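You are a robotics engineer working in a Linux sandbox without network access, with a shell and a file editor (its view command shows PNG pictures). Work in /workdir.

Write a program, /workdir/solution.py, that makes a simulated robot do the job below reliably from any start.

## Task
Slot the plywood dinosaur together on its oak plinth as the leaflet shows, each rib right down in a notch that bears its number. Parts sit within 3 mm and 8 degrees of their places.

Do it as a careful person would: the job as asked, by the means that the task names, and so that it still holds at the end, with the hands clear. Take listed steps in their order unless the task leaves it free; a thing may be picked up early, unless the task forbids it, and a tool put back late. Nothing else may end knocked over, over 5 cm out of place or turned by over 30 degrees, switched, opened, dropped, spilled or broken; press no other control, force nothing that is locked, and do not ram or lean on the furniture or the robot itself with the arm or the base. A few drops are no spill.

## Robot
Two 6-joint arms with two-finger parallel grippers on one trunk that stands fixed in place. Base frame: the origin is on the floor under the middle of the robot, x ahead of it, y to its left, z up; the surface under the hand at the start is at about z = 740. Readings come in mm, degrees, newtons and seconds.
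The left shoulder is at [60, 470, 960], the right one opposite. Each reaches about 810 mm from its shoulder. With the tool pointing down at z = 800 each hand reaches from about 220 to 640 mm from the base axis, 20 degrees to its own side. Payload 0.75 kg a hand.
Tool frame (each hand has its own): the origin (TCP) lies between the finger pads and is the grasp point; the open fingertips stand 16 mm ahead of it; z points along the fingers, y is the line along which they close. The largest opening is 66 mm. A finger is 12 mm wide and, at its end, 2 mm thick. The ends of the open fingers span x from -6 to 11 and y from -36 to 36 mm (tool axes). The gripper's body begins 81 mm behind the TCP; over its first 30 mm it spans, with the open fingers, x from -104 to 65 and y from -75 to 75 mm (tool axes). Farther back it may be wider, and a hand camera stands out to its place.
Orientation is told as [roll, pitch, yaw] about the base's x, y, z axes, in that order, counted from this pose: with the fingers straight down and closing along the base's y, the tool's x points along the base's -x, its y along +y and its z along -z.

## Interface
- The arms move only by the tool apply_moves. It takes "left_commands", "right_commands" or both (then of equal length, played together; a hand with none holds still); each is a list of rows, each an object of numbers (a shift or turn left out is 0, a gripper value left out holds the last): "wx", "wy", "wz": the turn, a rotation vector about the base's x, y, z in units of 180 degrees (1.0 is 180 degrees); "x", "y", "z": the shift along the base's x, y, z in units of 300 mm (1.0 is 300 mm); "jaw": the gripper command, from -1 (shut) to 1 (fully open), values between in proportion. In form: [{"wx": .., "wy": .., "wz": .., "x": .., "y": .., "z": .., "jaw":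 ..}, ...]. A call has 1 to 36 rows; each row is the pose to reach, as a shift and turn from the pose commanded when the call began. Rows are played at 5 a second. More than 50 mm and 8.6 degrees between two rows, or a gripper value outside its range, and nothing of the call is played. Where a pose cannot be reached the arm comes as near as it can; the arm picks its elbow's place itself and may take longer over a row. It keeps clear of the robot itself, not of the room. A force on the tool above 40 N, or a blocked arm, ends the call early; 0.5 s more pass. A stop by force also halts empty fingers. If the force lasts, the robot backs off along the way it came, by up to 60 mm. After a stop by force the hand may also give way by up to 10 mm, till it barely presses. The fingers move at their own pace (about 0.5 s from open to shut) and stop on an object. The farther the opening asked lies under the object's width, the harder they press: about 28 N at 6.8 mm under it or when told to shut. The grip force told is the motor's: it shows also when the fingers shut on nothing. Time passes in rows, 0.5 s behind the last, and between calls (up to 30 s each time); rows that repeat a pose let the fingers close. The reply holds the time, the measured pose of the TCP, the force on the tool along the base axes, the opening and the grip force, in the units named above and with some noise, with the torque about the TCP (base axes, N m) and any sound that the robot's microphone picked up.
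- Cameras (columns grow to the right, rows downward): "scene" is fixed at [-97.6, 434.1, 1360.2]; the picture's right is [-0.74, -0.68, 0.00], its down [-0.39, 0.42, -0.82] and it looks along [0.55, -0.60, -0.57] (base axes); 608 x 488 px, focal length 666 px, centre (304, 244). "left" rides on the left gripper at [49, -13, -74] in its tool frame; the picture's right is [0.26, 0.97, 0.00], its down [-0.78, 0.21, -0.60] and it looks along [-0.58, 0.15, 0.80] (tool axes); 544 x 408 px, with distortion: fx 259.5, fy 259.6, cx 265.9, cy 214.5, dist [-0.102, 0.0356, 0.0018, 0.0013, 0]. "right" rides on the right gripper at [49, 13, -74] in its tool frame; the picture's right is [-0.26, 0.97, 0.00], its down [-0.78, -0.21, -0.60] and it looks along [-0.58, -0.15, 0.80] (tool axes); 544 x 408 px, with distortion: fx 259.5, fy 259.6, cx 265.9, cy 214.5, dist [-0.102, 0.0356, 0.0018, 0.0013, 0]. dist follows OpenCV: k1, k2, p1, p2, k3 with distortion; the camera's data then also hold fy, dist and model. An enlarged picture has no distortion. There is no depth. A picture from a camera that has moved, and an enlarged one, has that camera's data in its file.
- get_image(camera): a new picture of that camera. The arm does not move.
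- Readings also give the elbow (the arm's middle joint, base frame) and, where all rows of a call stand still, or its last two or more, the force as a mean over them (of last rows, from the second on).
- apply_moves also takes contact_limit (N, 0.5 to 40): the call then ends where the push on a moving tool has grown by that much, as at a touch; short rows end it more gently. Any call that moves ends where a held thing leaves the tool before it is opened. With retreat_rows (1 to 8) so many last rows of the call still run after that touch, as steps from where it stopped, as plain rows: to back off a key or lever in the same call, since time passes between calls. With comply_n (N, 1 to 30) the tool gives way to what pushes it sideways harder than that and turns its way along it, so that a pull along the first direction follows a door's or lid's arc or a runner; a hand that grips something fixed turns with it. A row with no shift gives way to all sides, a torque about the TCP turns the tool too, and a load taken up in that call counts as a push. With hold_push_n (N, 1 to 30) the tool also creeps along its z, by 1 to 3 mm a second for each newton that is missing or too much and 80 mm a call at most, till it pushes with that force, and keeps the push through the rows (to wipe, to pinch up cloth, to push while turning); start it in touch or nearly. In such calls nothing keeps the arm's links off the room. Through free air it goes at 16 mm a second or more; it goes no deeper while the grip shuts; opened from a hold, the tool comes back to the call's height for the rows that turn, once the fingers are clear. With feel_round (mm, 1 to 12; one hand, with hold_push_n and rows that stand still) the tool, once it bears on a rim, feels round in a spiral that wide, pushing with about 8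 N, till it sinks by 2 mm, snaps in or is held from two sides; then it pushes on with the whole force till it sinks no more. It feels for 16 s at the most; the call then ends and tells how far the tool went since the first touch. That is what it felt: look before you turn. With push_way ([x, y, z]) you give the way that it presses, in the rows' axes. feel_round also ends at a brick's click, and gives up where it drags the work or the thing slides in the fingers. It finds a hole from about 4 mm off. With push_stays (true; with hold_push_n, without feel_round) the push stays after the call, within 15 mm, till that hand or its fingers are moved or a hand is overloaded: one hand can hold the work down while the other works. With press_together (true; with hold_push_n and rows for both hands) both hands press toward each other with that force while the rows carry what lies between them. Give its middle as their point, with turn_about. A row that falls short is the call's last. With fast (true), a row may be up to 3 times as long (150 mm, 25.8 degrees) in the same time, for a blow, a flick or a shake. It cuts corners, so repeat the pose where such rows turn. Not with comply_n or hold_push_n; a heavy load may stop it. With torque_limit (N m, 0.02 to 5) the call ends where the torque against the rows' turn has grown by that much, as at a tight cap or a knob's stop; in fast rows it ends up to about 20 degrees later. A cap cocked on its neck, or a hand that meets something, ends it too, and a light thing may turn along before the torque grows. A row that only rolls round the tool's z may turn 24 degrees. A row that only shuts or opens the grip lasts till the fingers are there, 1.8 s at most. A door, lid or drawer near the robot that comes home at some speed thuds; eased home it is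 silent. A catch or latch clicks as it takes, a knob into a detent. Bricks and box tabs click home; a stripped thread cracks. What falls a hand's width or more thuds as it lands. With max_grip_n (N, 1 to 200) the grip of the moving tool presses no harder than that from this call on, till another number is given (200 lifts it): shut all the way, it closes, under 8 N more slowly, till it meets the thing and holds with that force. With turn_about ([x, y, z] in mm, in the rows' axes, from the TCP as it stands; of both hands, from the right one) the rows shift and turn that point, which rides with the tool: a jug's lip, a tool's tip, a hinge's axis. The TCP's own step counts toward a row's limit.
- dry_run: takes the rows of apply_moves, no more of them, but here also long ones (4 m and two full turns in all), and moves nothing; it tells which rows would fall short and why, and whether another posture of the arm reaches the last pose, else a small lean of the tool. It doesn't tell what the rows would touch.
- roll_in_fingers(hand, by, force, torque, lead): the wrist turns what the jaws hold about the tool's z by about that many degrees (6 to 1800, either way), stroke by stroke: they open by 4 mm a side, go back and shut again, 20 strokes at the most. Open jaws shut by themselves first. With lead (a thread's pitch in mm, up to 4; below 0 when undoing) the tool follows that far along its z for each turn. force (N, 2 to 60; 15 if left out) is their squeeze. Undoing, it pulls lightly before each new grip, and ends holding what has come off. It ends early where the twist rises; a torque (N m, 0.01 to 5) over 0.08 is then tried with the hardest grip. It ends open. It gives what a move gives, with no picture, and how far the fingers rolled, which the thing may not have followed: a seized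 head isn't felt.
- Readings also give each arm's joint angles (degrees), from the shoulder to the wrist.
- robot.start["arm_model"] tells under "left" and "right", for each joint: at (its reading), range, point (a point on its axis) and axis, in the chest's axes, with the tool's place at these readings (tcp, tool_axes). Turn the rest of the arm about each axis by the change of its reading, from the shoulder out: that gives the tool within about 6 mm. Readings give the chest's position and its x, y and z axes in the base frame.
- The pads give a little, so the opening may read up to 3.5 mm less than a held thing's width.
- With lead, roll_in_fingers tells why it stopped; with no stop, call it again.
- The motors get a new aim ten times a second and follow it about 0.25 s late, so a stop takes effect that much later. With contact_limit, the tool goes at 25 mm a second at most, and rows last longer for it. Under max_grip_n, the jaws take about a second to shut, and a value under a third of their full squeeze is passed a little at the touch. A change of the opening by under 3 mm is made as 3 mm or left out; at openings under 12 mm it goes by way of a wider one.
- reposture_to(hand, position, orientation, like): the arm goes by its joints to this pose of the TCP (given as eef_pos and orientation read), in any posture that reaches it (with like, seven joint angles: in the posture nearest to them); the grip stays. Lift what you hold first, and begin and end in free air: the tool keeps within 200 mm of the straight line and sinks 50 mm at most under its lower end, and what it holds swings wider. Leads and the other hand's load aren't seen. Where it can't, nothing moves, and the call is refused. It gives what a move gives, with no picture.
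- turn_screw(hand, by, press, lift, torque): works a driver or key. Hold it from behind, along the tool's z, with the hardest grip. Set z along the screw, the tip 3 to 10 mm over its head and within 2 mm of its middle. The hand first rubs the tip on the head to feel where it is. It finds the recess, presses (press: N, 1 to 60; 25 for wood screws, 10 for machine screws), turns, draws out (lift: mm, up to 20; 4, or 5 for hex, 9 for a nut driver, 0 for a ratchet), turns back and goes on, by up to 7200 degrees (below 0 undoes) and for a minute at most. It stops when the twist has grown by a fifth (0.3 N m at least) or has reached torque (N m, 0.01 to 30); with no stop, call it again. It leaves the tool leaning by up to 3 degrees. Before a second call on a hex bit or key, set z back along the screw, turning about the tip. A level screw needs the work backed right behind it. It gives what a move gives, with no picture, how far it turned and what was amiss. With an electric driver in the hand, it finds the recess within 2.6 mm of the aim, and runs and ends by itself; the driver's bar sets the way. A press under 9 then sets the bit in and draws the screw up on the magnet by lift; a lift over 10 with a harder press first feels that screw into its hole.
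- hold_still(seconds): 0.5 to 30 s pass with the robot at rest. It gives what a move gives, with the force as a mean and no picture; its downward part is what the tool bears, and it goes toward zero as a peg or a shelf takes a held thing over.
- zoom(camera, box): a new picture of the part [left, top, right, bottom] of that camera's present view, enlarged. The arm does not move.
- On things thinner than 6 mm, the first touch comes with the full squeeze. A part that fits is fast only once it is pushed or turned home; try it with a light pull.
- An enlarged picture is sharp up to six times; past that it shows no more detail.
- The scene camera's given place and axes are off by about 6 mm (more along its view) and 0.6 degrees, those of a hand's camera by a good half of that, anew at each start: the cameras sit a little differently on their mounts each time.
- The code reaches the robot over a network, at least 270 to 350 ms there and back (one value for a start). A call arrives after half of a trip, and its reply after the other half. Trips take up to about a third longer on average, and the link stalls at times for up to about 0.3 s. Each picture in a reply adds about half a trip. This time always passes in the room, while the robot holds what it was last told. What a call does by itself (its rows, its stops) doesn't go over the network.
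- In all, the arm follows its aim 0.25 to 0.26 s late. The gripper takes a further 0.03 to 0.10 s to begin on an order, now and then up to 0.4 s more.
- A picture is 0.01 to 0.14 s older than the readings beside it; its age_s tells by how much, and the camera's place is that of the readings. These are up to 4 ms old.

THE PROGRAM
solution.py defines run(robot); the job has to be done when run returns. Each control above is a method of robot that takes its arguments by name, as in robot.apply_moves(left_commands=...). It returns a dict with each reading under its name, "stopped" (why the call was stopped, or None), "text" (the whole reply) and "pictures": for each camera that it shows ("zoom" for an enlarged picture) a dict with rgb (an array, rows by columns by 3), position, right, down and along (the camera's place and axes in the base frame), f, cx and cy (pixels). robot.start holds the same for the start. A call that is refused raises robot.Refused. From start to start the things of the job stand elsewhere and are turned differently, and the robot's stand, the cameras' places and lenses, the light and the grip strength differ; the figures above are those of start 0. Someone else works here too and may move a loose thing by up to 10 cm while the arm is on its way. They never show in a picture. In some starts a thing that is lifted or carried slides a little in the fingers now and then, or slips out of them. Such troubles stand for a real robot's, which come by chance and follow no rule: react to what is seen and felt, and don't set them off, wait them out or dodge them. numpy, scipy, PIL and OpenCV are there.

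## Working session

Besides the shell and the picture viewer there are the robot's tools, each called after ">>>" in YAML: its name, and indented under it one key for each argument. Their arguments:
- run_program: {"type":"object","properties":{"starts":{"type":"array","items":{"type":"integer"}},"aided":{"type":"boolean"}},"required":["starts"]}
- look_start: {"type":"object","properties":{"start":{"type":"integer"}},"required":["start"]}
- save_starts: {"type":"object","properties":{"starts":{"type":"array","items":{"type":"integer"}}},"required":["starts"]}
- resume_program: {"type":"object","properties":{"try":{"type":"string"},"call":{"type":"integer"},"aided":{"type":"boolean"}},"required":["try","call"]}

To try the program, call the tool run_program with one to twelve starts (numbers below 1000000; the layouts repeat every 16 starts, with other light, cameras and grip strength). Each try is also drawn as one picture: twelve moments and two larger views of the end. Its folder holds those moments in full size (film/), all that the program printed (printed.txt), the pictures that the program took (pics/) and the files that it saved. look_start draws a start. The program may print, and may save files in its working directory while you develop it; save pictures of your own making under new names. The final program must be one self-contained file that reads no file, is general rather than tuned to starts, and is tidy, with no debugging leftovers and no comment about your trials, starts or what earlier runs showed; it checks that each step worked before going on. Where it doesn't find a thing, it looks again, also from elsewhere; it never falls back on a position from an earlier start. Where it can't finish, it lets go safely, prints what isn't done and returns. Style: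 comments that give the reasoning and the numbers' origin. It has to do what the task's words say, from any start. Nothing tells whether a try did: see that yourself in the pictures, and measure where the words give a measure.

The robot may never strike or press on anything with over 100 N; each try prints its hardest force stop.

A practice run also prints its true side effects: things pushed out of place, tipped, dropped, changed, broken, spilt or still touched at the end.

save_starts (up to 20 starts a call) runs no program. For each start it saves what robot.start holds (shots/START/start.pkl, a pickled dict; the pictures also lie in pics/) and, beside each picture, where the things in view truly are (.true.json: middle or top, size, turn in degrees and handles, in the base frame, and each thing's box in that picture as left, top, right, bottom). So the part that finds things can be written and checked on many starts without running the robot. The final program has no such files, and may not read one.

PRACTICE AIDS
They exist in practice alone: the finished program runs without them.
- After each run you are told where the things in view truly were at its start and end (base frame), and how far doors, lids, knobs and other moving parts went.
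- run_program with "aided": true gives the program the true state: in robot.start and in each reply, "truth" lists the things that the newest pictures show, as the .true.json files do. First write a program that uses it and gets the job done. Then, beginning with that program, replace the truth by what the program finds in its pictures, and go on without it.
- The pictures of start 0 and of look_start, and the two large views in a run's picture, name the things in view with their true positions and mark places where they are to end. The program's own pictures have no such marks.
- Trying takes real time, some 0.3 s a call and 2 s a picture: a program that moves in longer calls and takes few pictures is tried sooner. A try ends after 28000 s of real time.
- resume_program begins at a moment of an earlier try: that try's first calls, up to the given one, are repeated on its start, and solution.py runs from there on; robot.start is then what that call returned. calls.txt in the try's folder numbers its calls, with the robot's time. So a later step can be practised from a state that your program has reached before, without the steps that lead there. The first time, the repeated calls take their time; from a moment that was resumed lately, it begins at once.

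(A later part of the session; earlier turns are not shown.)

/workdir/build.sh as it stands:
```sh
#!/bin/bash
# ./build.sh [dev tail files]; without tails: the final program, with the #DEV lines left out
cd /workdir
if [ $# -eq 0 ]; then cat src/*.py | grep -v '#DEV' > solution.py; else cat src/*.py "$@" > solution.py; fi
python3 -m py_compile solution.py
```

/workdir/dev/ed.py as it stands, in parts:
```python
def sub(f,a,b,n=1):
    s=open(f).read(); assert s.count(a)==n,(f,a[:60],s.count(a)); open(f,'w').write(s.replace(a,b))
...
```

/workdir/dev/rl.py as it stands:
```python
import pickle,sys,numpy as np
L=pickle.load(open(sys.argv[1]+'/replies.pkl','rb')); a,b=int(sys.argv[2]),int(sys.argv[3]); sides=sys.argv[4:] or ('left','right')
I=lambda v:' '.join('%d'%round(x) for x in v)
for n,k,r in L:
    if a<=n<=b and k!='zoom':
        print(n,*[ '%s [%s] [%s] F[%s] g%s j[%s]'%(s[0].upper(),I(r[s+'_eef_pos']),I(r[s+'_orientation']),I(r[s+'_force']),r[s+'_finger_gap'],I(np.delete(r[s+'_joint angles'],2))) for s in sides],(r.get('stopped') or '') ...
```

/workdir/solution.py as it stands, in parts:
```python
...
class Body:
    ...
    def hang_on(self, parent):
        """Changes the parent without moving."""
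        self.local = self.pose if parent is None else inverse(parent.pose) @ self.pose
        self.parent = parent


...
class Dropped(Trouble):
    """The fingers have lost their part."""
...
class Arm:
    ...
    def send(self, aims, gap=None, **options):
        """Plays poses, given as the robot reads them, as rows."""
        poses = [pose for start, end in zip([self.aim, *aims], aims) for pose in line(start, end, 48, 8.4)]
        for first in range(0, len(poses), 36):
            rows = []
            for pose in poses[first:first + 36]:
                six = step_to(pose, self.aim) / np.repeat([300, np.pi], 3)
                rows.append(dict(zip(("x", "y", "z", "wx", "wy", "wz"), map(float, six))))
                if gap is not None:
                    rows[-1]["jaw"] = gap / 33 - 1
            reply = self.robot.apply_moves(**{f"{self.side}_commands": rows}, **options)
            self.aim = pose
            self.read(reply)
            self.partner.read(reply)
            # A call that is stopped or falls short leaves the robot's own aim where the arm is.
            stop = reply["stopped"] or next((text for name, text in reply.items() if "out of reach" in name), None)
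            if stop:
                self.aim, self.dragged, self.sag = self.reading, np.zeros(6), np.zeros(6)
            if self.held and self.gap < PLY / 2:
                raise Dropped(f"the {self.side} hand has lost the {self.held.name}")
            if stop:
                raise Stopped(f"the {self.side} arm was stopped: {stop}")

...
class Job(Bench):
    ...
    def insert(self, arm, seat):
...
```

```bash
cd /workdir; sed -n 1,290p src/60_job.py
```

```text
# ---------------------------------------------------------------- grips and seats

AJAR = 13.0          # the opening round a part: 3.5 mm a side, and slim enough between ribs 22 mm apart
STANDOFF = 45.0      # the fingers come in, and draw back, by this much along their own length
HANDOVER = 5.0       # the cost of a handover; a degree of skew in a grip costs 1


def grips_at(x, z, leans):
    """Poses of the tool in a part's frame, from both sides, with the fingers' ends at x, z."""
    return [side @ shift(x, 0, z) @ pointing(0, lean) @ inverse(PAD) for lean in leans for side in (np.eye(4), FLIP)]


def seating_grips(name):
    """Grips from above that keep the fingers off the joint, best first. More lean gives more reach."""
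    if name == "backbone":
        return grips_at(0, 50, (0, 20, 40))
    if name == "leg frame":
        return grips_at(0, 77, (0, 15, 30, 45))
    if name == "spike":
        return grips_at(-15.5, 38, (20, 35, 5, 50))
    return grips_at(0, SHAPES[name].box[1, 1] - 17, (20, 35, 5, 45))


def passing_grips(name):
    """Grips from the side that leave the top free for the other hand."""
    if name == "backbone":
        return grips_at(-55, 45, (60,))
    if name == "leg frame":
        # Only 7 mm in from the edge: the far slot may ask for skew, and a deep grip would twist the leg tight.
        return grips_at(-29, 76, (60, 70))
    if name == "spike":
        return grips_at(-15, 36, (60, 70))
    size = int(name[-1])
    return grips_at(-5.8 - 2.75 * size, 16 + 5 * size, (50, 60, 70))


def between(holding, coming):
    """How far a gripper that comes in to one grip stays from the gripper that has the other."""
    holder = gripper_at(holding, 20)
    return min(clearance(gripper_at(coming @ shift(z=-back), 20), holder) for back in (0, STANDOFF / 2, STANDOFF))


@functools.cache
def grip_table(name):
    """All grips on a kind of part, and the cost of a handover from each to each."""
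    grips = seating_grips(name) + passing_grips(name)
    return grips, np.where([[between(one, other) > 9 for other in grips] for one in grips], HANDOVER, np.inf)


class Seat(Body):
    """Where a part belongs. The mouths are the points of the part that enter first. They can touch
    nothing while the part is higher than clear, and are lined up to within so many mm."""

    def __init__(self, name, local, parent, mouths, clear, within):
        super().__init__(None, local, parent, name)
        self.mouths, self.clear, self.within = np.array(mouths, float), clear, within
        self.part, self.tries = None, 0


def seats_on(plinth, backbone):
    """The leaflet's steps 2 to 6. The ribs go in from the ends toward the middle, so that
    the fingers never have a taller rib beside them."""
    seats = [Seat("leg frame", shift(x, 0, -SUNK) @ turn(z=90), plinth, [(-29, 0, 0), (29, 0, 0)], SUNK + 3, .5)
             for x in (-LEG_PITCH, LEG_PITCH)]
    # The floors of the legs' notches are 88 mm over their feet, the roofs of the backbone's at 34 mm.
    seats.append(Seat("backbone", shift(z=88 - 34 - SUNK), plinth, [(-LEG_PITCH, 0, 24), (LEG_PITCH, 0, 24)], 26, .8))
    for notch in (*range(7), *range(13, 6, -1), 14, 15):
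        size = min(notch + 1, 14 - notch)
        name, roof = (f"rib {size}", 18 + 6 * size) if notch < 14 else ("spike", 22)
        seats.append(Seat(name, shift(NOTCHES[notch], 0, FLOORS[notch] - roof) @ turn(z=90), backbone,
                          [(0, 0, roof - 10)], 26 if notch < 14 else 35, .8))
    return seats


# ---------------------------------------------------------------- the job

class Moved(Trouble):
    """The plinth is not where it was."""


class Job(Bench):
    """Picks the parts, passes them from hand to hand where needed, and slots them in."""

    def __init__(self, robot):
        super().__init__(robot)
        self.plinth = Body(PLINTH, name="plinth")
        self.seats = seats_on(self.plinth, self.backbone)
        self.tried = collections.Counter()

    def prepare(self):
        self.survey()
        self.plinth.local = shift(z=self.table + 22) @ turn(z=heading(self.stand.pose))
        self.find_plinth()

    def find_plinth(self):
        """Finds the plinth with all that stands on it. Its x axis runs toward the tail."""
        plinth, arm = self.plinth, self.right
        bodies = [plinth] + [body for body in self.on(plinth) if body is not plinth]
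        # The backbone is too long to be swung round in front of the leaflet.
        yaw = heading(arm.pose @ inverse(DOWN)) if arm.held is self.backbone else 0
        looks = [(self.stand.pose[:3, 3] + (x, y, 0), 1060, yaw, 0) for x in (-130, -220) for y in (0, -120, 120)]
        headings = heading(plinth.pose) + np.arange(-90, 90, 5)
        self.find(arm, bodies, (OAK,), headings, looks, leeway((12, 12, 1), (.3, .3, 4)))
        plinth.local = shift(*plinth.pose[:2, 3], self.table + 22) @ turn(z=heading(plinth.pose))

    # Choosing arms and grips.

    def room_for(self, arm, poses, part, gap=AJAR, others=None):
        """How far gripper and forearm would stay from the table and from other things than the part."""
        others = [body for body in (self.things if others is None else others) if body is not part]
        limbs = [arm.limb_at(pose, gap) for pose in poses]
        return min(min(clearance(lumps, others), corners_of(lumps)[:, 2].min() - self.table) for lumps in limbs)

    def way_round(self, arm, part, grip, seat):
        """Which way round the arm can seat a part held in this grip, or None. It has to reach the seat
        with the camera on the robot's side, and the fingers have to fit in beside what is there."""
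        for flip in [np.eye(4)] if part is self.backbone else [np.eye(4), FLIP]:
            pose = seat.pose @ flip @ grip
            if ((part is self.backbone or pose[0, 0] < 0) and arm.works_at(pose)
                    and arm.reaches(shift(z=seat.clear + 12) @ pose)
                    and self.room_for(arm, [pose, shift(z=15) @ pose], part) > 0):
                return flip
        return None

    def costs(self, part, seat):
        """For each arm and grip, the cost of getting the part from there into the seat. A grip costs 2
        for each rank; the left arm 1 more, since the plinth lies on the right arm's side. One that
        would not do if it came out 2 degrees off is the last resort."""
        grips, handovers = grip_table(part.name)
        direct = {arm: np.full(len(grips), np.inf) for arm in self.arms}
        for arm, (rank, grip) in itertools.product(self.arms, enumerate(seating_grips(part.name))):
            if self.way_round(arm, part, grip, seat) is not None:
                tight = any(self.way_round(arm, part, grip @ turn(y=tilt), seat) is None for tilt in (-2, 2))
                direct[arm][rank] = rank // 2 * 2 + (arm is self.left) + 3 * HANDOVER * tight
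        costs = direct
        for _ in range(3):
            costs = {arm: np.minimum(direct[arm], (handovers + costs[arm.partner]).min(1)) for arm in self.arms}
        return costs

    def pick_cost(self, arm, part, grip):
        """The skew that the arm needs to reach a part, and more for a tight or low approach. The fingers
        pinch with their very ends, so they take up to 10 degrees of skew."""
        pose = part.pose @ grip
        poses = [pose @ shift(z=-STANDOFF)] + [shift(z=height) @ pose for height in (0, 12, 25, 40)]
        if not all(arm.works_at(pose, ease=10) for pose in poses[:2]):
            return np.inf
        room = self.room_for(arm, poses, part)
        spared = [] if part.rides_on(self.plinth) else self.on(self.plinth)
        if room < .5 or self.room_for(arm, poses, part, others=spared) < 10:
            return np.inf
        return sum(apart(arm.eased(pose), pose)[1] for pose in poses[:2]) + max(3 - room, 0) + pose[2, 2]

    def can_seat(self, arm, seat):
        part, grip = arm.held, inverse(arm.held.local)
        return (any(np.all(np.less(apart(grip @ PAD, good @ PAD), (7, 12))) for good in seating_grips(part.name))
                and self.way_round(arm, part, grip, seat) is not None)

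    # Taking parts.

    def take(self, arm, part, grip, slack):
        """From the standoff: looks at the part, goes in along the fingers and grips it."""
        view = self.view(arm, corners_of([part]))
        fit([view], self.things, [part], {part: slack}, search=True)
        if support([view], self.things, [part])[0] < SEEN - .1:
            raise Trouble(f"the {part.name} is not where it was")
        goal, way = arm.eased(part.pose @ grip), (part.pose @ grip)[:3, 2]
        # The fingers are lined up where they would still clear the part by 5 mm if they were shut.
        back = next((back for back in range(10, 36, 2)
                     if clearance([Body(part.solid)], gripper_at(grip @ shift(z=-back), 0)[:2]) > 5), 36)
        arm.settle(shift(*-back * way) @ goal, 15 * way, (0, 0, TIP), 1.3)
        # The first step ends 8 mm past the edge, so a finger that meets it pushes with 12 N at most.
        for left in (max(back - 13, 0), 0):
            spot = place(goal, (0, 0, TIP)) - left * way
            arm.step(spot - arm.tip)
            print(" take miss", back, ((arm.tip - spot) @ goal[:3, :3]).round(1), end="" if left else "\n")  #DEV
            if np.linalg.norm(spot - arm.tip) > 5.5:
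                raise Trouble(f"the fingers do not get round the {part.name}")
        arm.grip(0, force=4)   # gently, since the part cannot give way yet
        if not PLY - 2 < arm.gap < PLY + 2:
            raise Trouble(f"the fingers closed to {arm.gap} mm on the {part.name}")
        arm.grip(0)

    def back_off(self, arm):
        """Opens the fingers and draws them back along their length."""
        arm.grip(max(arm.gap, AJAR))
        arm.move(arm.pose @ shift(z=-STANDOFF), pace=12, touching=True)

    def hold(self, arm, part):
        """Books the part as held. The pads set it square and in the middle between them."""
        part.hang_on(arm.hand)
        pad = inverse(part.local) @ PAD
        axis = np.cross(pad[:3, 1], (0, np.sign(pad[1, 1]), 0))
        square = shift(pad[0, 3], 0, pad[2, 3]) @ twist([0, 0, 0, *axis]) @ shift(*-pad[:3, 3]) @ pad
        part.local, arm.held = PAD @ inverse(square), part

    def choose(self, part, seat):
        """The arm and grip that start the cheapest way of a part to its seat. Each failed try adds 3."""
        costs, grips = self.costs(part, seat), grip_table(part.name)[0]
        options = [(cost + self.pick_cost(arm, part, grips[rank]) + 3 * self.tried[part, arm, rank], arm, rank)
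                   for arm in self.arms for rank, cost in enumerate(costs[arm]) if cost < np.inf]
        cost, arm, rank = min(options, key=lambda option: option[0], default=(np.inf, None, None))
        if cost == np.inf:
            raise Trouble(f"there is no way to take the {part.name} to its seat")
        self.tried[part, arm, rank] += 1
        return arm, grips[rank]

    def draw_out(self, arm, rise):
        """Lifts the fingertips by so many mm, pulling with 20 N at most; tells whether they got there.
        A part that is pulled askew jams like a drawer, so each step steers back over the start."""
        start, aimed = arm.tip, 6
        arm.move(shift(z=aimed) @ arm.pose, touching=True)
        for _ in range(20):
            x, y, z = arm.tip - start
            print(" ", np.round([x, y, z], 1), end="\n" if z > rise else "")  #DEV
            if z > rise:
                return True
            up = 5 * (aimed < z + (3 if np.hypot(x, y) > 1.2 else 9))
            aimed += up
            arm.step((-.7 * x, -.7 * y, up))
        return False

    def pick(self, part, seat):
        arm, grip = self.choose(part, seat)
        print(" pick", arm.side, [g is grip for g in grip_table(part.name)[0]].index(True), part.pose[:3, 3].round())  #DEV
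        self.travel(arm, part.pose @ grip @ shift(z=-STANDOFF), AJAR)
        self.take(arm, part, grip, leeway((2.5, 1.2, .8), (1.5, .5, .5)))
        along, stood = part.pose[:3, 0], (part.parent, part.local)
        self.hold(arm, part)
        if not self.draw_out(arm, SUNK + 4):
            arm.held, (part.parent, part.local) = None, stood
            arm.grip(AJAR)
            raise Trouble(f"the {part.name} sticks where it stands")
        # The model's head or tail may hang over the rack; then the part leaves sideways.
        rises = {aside: [Body(part.solid, shift(*along * aside + (0, 0, z)) @ part.pose) for z in range(0, 100, 10)]
                 for aside in (0, 25, -25)}
        aside = max(rises, key=lambda aside: min(clearance(rises[aside], self.on(self.plinth)), 10))
        if aside:
            arm.move(shift(*along * aside) @ arm.pose, pace=10, touching=True)

    def meeting(self, giver, grip):
        """The giver's pose for a handover beside the left rack, with 5 mm between the grippers; or None.
        The least turn of the giver's hand comes first."""
        part, taker = giver.held, giver.partner
        if between(inverse(part.local), grip) < 5:
            return None
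        middle = shift(*-part.solid.corners.mean(0))
        x, y = self.racks[self.left].pose[:2, 3] + (-70, -120)
        stances = [turn(z=yaw) @ turn(y=pitch) @ middle for yaw in range(0, 360, 30) for pitch in (0, -25, 25)]
        stances.sort(key=lambda stance: apart(stance @ inverse(part.local), giver.pose)[1])
        others = [body for body in self.things if body is not part]
        for height, stance in itertools.product((950, 1000, 1050), stances):
            mine, other = (shift(x, y, height) @ stance @ hand for hand in (inverse(part.local), grip))
            if (all(arm.reaches(pose @ shift(z=-back)) for arm, pose in ((giver, mine), (taker, other))
                    for back in (0, 100))
                    and min(self.room_for(giver, [mine], part), self.room_for(taker, [other], part)) > 25
                    and clearance([Body(part.solid, mine @ part.local)], others) > 20
                    and not any(self.crowded(giver, mine, taker.limb_at(other @ shift(z=-back), 20), -np.inf)
                                for back in (0, 100))):
                return mine
        return None

    def choose_meeting(self, giver, seat):
        """The giver's pose, and the cheapest grip in which the other hand can take the part on."""
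        part, taker = giver.held, giver.partner
        costs, grips = self.costs(part, seat)[taker], grip_table(part.name)[0]
        costs = costs + [3 * self.tried[part, taker, rank] for rank in range(len(grips))]
        for rank in np.argsort(costs, kind="stable"):
            pose = self.meeting(giver, grips[rank]) if costs[rank] < np.inf else None
            if pose is not None:
                self.tried[part, taker, rank] += 1
                return pose, grips[rank]
        raise Trouble(f"there is no way to pass the {part.name} on")

    def hand_over(self, giver, seat):
        part, taker = giver.held, giver.partner
        pose, grip = self.choose_meeting(giver, seat)
        print(" hand over", [g is grip for g in grip_table(part.name)[0]].index(True))  #DEV
        self.travel(giver, pose)
        standoff = part.pose @ grip @ shift(z=-STANDOFF)
        self.travel(taker, standoff @ shift(z=-50), 20, room=10)
        taker.move(standoff, pace=25)
        self.take(taker, part, grip, leeway((2, 1.5, 2), (1, 3, 1), inverse(part.local) @ PAD @ part.local))
        giver.held = None
        self.hold(taker, part)
        giver.grip(20)
        giver.move(giver.pose @ shift(z=-30), giver.pose @ shift(z=-100), pace=20, touching=True)

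    # Measuring.

    def facing(self, holder, pose):
```

```bash
cd /workdir; sed -n 290,540p src/60_job.py; cat dev/ed.py
```

```text
    def facing(self, holder, pose):
        """Where the other hand's camera faces the part that the holder would have at a pose,
        as near and as squarely as it can; or None."""
        arm, part = holder.partner, Body(holder.held.solid, pose @ holder.held.local)
        middle = corners_of([part]).mean(0)
        normal = part.pose[:3, 1] * np.sign(part.pose[:3, 1] @ (middle - arm.pivots[0]))
        yaw = np.degrees(np.arctan2(normal[1], normal[0]))
        stations = itertools.product((60, 75, 90, 110, 130), (0, 20, -20, 40, -40, 60, -60))
        for height, aslant in sorted(stations, key=lambda station: station[0] + abs(station[1])):
            station = arm.looking_at(middle, middle[2] + height, yaw + aslant, 60)
            if (arm.reaches(station) and self.room_for(arm, [station], holder.held, 66) > 30
                    and not self.crowded(holder, pose, arm.limb_at(station, 66), 45)):
                return station
        return None

    def showing(self, arm):
        """A pose for the holder, as near to its own as the other hand can face, and that hand's pose."""
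        way = np.subtract((400, 0), arm.pose[:2, 3])
        for yaw, share in itertools.product((0, 45, -45, 90, -90), np.linspace(0, 1, 7)):
            shown = stepped(arm.pose, np.r_[way * share, 0, 0, 0, np.radians(yaw)])
            shown, = self.raised(arm, [shown])
            station = self.facing(arm, shown) if arm.reaches(shown, ease=3) else None
            if station is not None:
                return shown, station
        raise Trouble(f"the {arm.partner.side} camera cannot face the {arm.held.name}")

    def inspect(self, arm):
        """Measures how the part lies in the fingers: edge-on in the hand's own view, face-on in the other's."""
        part, other = arm.held, arm.partner
        shown, station = self.showing(arm)
        if apart(shown, arm.pose)[0] > 1:
            self.travel(arm, shown)
        self.travel(other, station, 66, room=10)
        points = np.vstack([corners_of([part]), place(arm.pose, [(0, 0, -5)])])
        own, view = self.view(arm, points), self.view(other, points)
        pad = inverse(part.local) @ PAD
        # The part can slide and turn between the pads. If it is not near where it was, the search widens.
        before, seen_from = part.local, other.hand.local
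        for mm, degrees, needed in ((3, 3, .8), (8, 8, .8), (12, 20, .7), (3, 3, SEEN)):
            fit([view], self.things, [part], {part: leeway((mm, .5, mm), (.3, degrees, .3), pad)}, search=True)
            fit([view, own], self.things, [part, *arm.bodies[:2]],
                {part: leeway((2, .3, 2), (.7, 2, .7), pad), other.hand: leeway(1, .15)})
            if support([view], self.things, [part])[0] > needed:
                return
            part.local, other.hand.local = before, seen_from
        raise Trouble(f"the {part.name} does not lie in the fingers as it should")

    def check_model(self, view):
        """Fits the plinth, and the slack of the joints on it, to a view."""
        free = {self.plinth: leeway((2, 2, 1), (.2, .2, .6))}
        for seat in self.seats[:3]:
            if seat.part:
                free[seat.part] = leeway((.6, .3, .2), (.6, .2, .3))
        bodies = self.on(self.plinth)
        fit([view], self.things, bodies, free)
        print("  weakest %.2f" % weakest_support(view, self.things, bodies, self.plinth))  #DEV
        if weakest_support(view, self.things, bodies, self.plinth) < SEEN - .05:
            raise Moved("the plinth is not where it was")

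    def views_of(self, seats):
        """Two views of the parts in some seats, aslant from the head's and from the tail's side."""
        arm, corners = self.right, corners_of([seat.part for seat in seats])
        middle = (corners.min(0) + corners.max(0)) / 2
        views = [self.view(arm, corners) for yaw in (-35, 35) if self.look_at(arm, middle, 980, yaw, 30)]
        if not views:
            raise Trouble("the camera cannot get a view of the model")
        self.check_model(views[-1])
        return views

    def check_seat(self, seat, views):
        """Measures how a part sits. One that is off by more than the task allows loses its seat."""
        part, mouth = seat.part, shift(*seat.mouths.mean(0))
        before = part.local
        for slack, search in ((leeway(1, 1.5, mouth), False), (leeway((2, 2, 5), 4, mouth), True)):
            part.local = before
            fit(views, self.things, [part], {part: slack}, search)
            if support(views, self.things, [part])[0] > SEEN - .1:
                break
        else:
            part.local = before
            raise Trouble(f"the {part.name} does not show in its seat")
        middle = shift(z=part.solid.box[1, 1] / 2)
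        mm, degrees = min((apart(seat.pose @ flip @ middle, part.pose @ middle) for flip in (np.eye(4), FLIP)),
                          key=lambda off: off[1])
        print("  sits %.1f mm %.1f deg" % (mm, degrees))  #DEV
        if mm > 3 or degrees > 8:
            seat.part = None
            raise Trouble(f"the {part.name} sits {mm:.0f} mm and {degrees:.0f} degrees off its place")

    # Slotting parts in.

    def lower(self, arm, seat, target):
        """Lines the part up over a target and lowers it in short steps. Returns how high it stuck."""
        part, grip = arm.held, inverse(arm.held.local)

        def miss():
            return (place(part.pose, seat.mouths) - place(target, seat.mouths)).mean(0)

        arm.move(shift(z=seat.clear + 14) @ target @ grip, pace=10)
        mouth = place(part.local, seat.mouths.mean(0))
        arm.settle(shift(z=seat.clear) @ target @ grip, (0, 0, -12), mouth, seat.within)
        # The arm is soft, about 1.5 N a mm: it falls behind where the part meets something.
        # The last 2.5 mm get less of a push, since the backbone's ends would tip under it.
        x, y, height = miss()
        aimed = height
        while .7 < height < aimed + (5 if height > 2.5 else 2):
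            down = np.clip(height, 1.5, 4)
            aimed -= down
            arm.step((-.7 * x, -.7 * y, -down))
            x, y, height = miss()
            print(" ", (place(inverse(target) @ part.pose, seat.mouths) - seat.mouths).mean(0).round(1), end="")  #DEV
        print(" debt %.1f" % (height - aimed), np.degrees(untwist(inverse(target) @ part.pose)[3:]).round(1))  #DEV
        return height

    def overview(self, arm, seat, flip):
        """The pose from which the hand's camera looks down on a seat, with its load clear of the model."""
        part, spot = arm.held, place(seat.pose, seat.mouths.mean(0))
        yaw = heading(seat.pose @ flip @ inverse(part.local) @ inverse(DOWN))
        height = corners_of(self.on(self.plinth))[:, 2].max() + part.solid.box[1, 1] + 25
        return arm.looking_at(spot, max(height, 930), yaw, 0)

    def insert(self, arm, seat):
        part = arm.held
        flip = self.way_round(arm, part, inverse(part.local), seat)
        self.travel(arm, self.overview(arm, seat, flip))
        self.check_model(self.view(arm))
        self.inspect(arm)
        if not self.can_seat(arm, seat):
            raise Trouble(f"the {part.name} has slid too far in the fingers")
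        self.travel(arm, shift(z=seat.clear + 25) @ seat.pose @ flip @ inverse(part.local))
        around = place(seat.pose, [(x, y, seat.mouths[0, 2]) for x, y in oblong(50, 50)])
        own = self.view(arm, np.vstack([corners_of([part]), around]))
        fit([own], self.things, [part], {part: leeway((.5, .3, .5), .4, inverse(part.local) @ PAD)})
        self.check_model(own)
        # A joint takes a part that is up to 0.9 mm off; the search beside it widens from try to try.
        seat.tries += 1
        for aside in np.multiply((0, 1, -1), min(.35 + .35 * seat.tries, 1.4)):
            stuck = self.lower(arm, seat, seat.pose @ flip @ shift(y=aside))
            if stuck < 3:
                break
            arm.move(shift(z=seat.clear + 8 - stuck) @ arm.pose, pace=6, touching=True)
        else:
            raise Trouble(f"the {part.name} sticks {stuck:.0f} mm over its seat")
        arm.held, seat.part = None, part
        part.parent, part.local = seat.parent, seat.local @ flip
        self.back_off(arm)
        view = self.view(arm, np.vstack([corners_of([part]), around]))
        self.check_model(view)
        self.check_seat(seat, [view])

    def holder(self):
        return next((arm for arm in self.arms if arm.held), None)

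    def part_for(self, seat):
        """The nearest part of the seat's kind that has no seat yet."""
        seated = [other.part for other in self.seats]
        parts = [part for part in [*self.parts, self.backbone] if part.name == seat.name and part not in seated]
        return min(parts, key=lambda part: apart(part.pose, seat.pose)[0])

    def fill(self, seat):
        """Gets a part into the seat, going on from wherever the last attempt ended."""
        if not self.holder():
            self.pick(self.part_for(seat), seat)
        for _ in range(4):
            if self.can_seat(self.holder(), seat):
                return self.insert(self.holder(), seat)
            self.hand_over(self.holder(), seat)
        raise Trouble(f"no grip on the {seat.name} suits its seat")

    def recover(self, trouble):
        """Gets the hands into free air after a step has failed, and looks for what is amiss."""
        for arm in self.arms:
            if not arm.held and self.room_for(arm, [arm.pose], None, arm.gap) < 20:
                self.back_off(arm)
        if isinstance(trouble, Moved):
            self.find_plinth()
        elif self.holder():
            self.inspect(self.holder())
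        else:
            for arm in self.arms:
                self.stand_by(arm)

    def complete(self, seat):
        """Fills a seat or, if it has its part, makes sure of that. A failed step is tried anew."""
        trouble = None
        for _ in range(8):
            try:
                if trouble:
                    self.recover(trouble)
                return self.check_seat(seat, self.views_of([seat])) if seat.part else self.fill(seat)
            except Dropped:  #DEV
                raise  #DEV
            except Trouble as new:
                trouble = new
                print(f"{seat.name}: {trouble}")
                print("   !! trouble at", SPY.n)  #DEV
        raise trouble

    def review(self):
        """Measures the finished model, half by half, and goes back to any part that does not sit well."""
        for seats in (self.seats[:10], self.seats[10:]):
            views = self.views_of(seats)
            for seat in seats:
                try:
                    self.check_seat(seat, views)
                except Trouble as trouble:
                    print(f"{seat.name}: {trouble}")
                    self.complete(seat)

    def put_down(self, arm):
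        """Lowers the part onto the table between the racks, where there is most room, and lets go."""
        part = arm.held
        others = [body for body in self.things if body is not part]
        spots = np.linspace(*(place(rack.pose, (-90, 0, 0)) for rack in self.racks.values()), 14)
        poses = [shift(x, y, self.table) @ turn(z=yaw) @ inverse(part.local)
                 for x, y, _ in spots for yaw in range(0, 360, 45)]
        poses = [pose for pose in poses if arm.works_at(pose, ease=10)]
        if not poses:
            raise Trouble(f"there is no place to put the {part.name} down")
        pose = max(poses, key=lambda pose: clearance(self.loaded(arm, pose), others))
        self.travel(arm, shift(z=20) @ pose)
        arm.move(pose, pace=6, touching=True)
        part.hang_on(None)
        arm.held = None
        self.back_off(arm)

    def leave(self):
        """Ends with empty hands, well clear of everything."""
        for arm in self.arms:
            if arm.held:
                self.put_down(arm)
        for arm in self.arms:
            self.stand_by(arm, height=1060)


def run(robot):
    job = Job(robot)
    try:
        job.prepare()
        for seat in job.seats:
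            job.complete(seat)
        job.review()
        print("The dinosaur is complete.")
    except (Trouble, robot.Refused) as trouble:
        print(f"The dinosaur is not complete: {trouble}.")
        print("Not in place:", ", ".join(seat.name for seat in job.seats if not seat.part) or "see above")
    try:
        job.leave()
    except (Trouble, robot.Refused) as trouble:
        print(f"The hands may not be clear: {trouble}.")
def sub(f,a,b,n=1):
    s=open(f).read(); assert s.count(a)==n,(f,a[:60],s.count(a)); open(f,'w').write(s.replace(a,b))
def cut(f,a,z,b):
    "replaces from the start of a up to the start of z"
    s=open(f).read(); assert s.count(a)==1,(f,a,s.count(a)); i=s.index(a); j=s.index(z,i+1) if z else len(s); open(f,'w').write(s[:i]+b+s[j:])
H='src/00_head.py';S='src/10_solids.py';K='src/20_kit.py';V='src/30_vision.py';A='src/40_arm.py';B='src/50_bench.py';J='src/60_job.py'
```

```bash
cd /workdir; cp -r src src_v4; python3 - <<'E'
import sys; sys.path.insert(0,'dev')
from ed import *
sub(A,'''                raise Dropped(f"the {self.side} hand has lost the {self.held.name}")
''','''                part, self.held = self.held, None
                part.hang_on(None)
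                raise Dropped(f"the {self.side} hand has lost the {part.name}")
''')
sub(J,'''            except Dropped:  #DEV
                raise  #DEV
''','''            except Dropped:
                raise
''')
E
./build.sh; wc -l solution.py; grep -n 'SPY\|DEV' solution.py; python3 -m pyflakes solution.py 2>&1 | head; python3 dev/rl.py runs/038_start127 427 432 left; tail -12 runs/038_start127/log.txt | cut -c1-200; grep -n 'pick' runs/038_start127/log.txt | tail -1
```

```text
1688 solution.py
python3.13: No module named pyflakes
427  L [553 139 799] [0 -59 -91] F[-2 2 1] g5.1 j[18 55 72 72 59 -118]  
428  L [554 139 814] [0 -59 -91] F[6 -2 -4] g5.1 j[18 53 72 71 60 -116]  
429  L [554 139 814] [1 -59 -91] F[5 -2 -4] g5.1 j[18 53 72 71 60 -116]  
430  L [554 139 815] [1 -59 -91] F[4 -2 -3] g5.1 j[18 53 72 71 60 -116]  
431  L [561 138 974] [1 -58 -92] F[0 -1 0] g0.0 j[18 39 65 61 68 -94]  stopped in row 6 (left hand): the held thing left the tool; 
432  L [561 138 974] [1 -58 -92] F[0 0 1] g0.0 j[18 39 65 61 68 -94]  
    arm.move(*way, gap=gap)
    ~~~~~~~~^^^^^^^^^^^^^^^
  File "solution.py", line 821, in move
    self.follow([*path, last][1:] + [last + share * (end - last) for share in (.6, .9, 1)], gap)
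    ~~~~~~~~~~~^^^^^^^^^^^^^^^^^^^^^^^^^^^^^^^^^^^^^^^^^^^^^^^^^^^^^^^^^^^^^^^^^^^^^^^^^^^^^^^^^
  File "solution.py", line 815, in follow
    self.send(aims, gap)
    ~~~~~~~~~^^^^^^^^^^^
  File "solution.py", line 796, in send
    raise Dropped(f"the {self.side} hand has lost the {self.held.name}")
<run_path>.Dropped: the left hand has lost the rib 6
TROUBLE seat 8: Dropped('the left hand has lost the rib 6') at 435
176: pick left 11 [562. 103. 745.]
```

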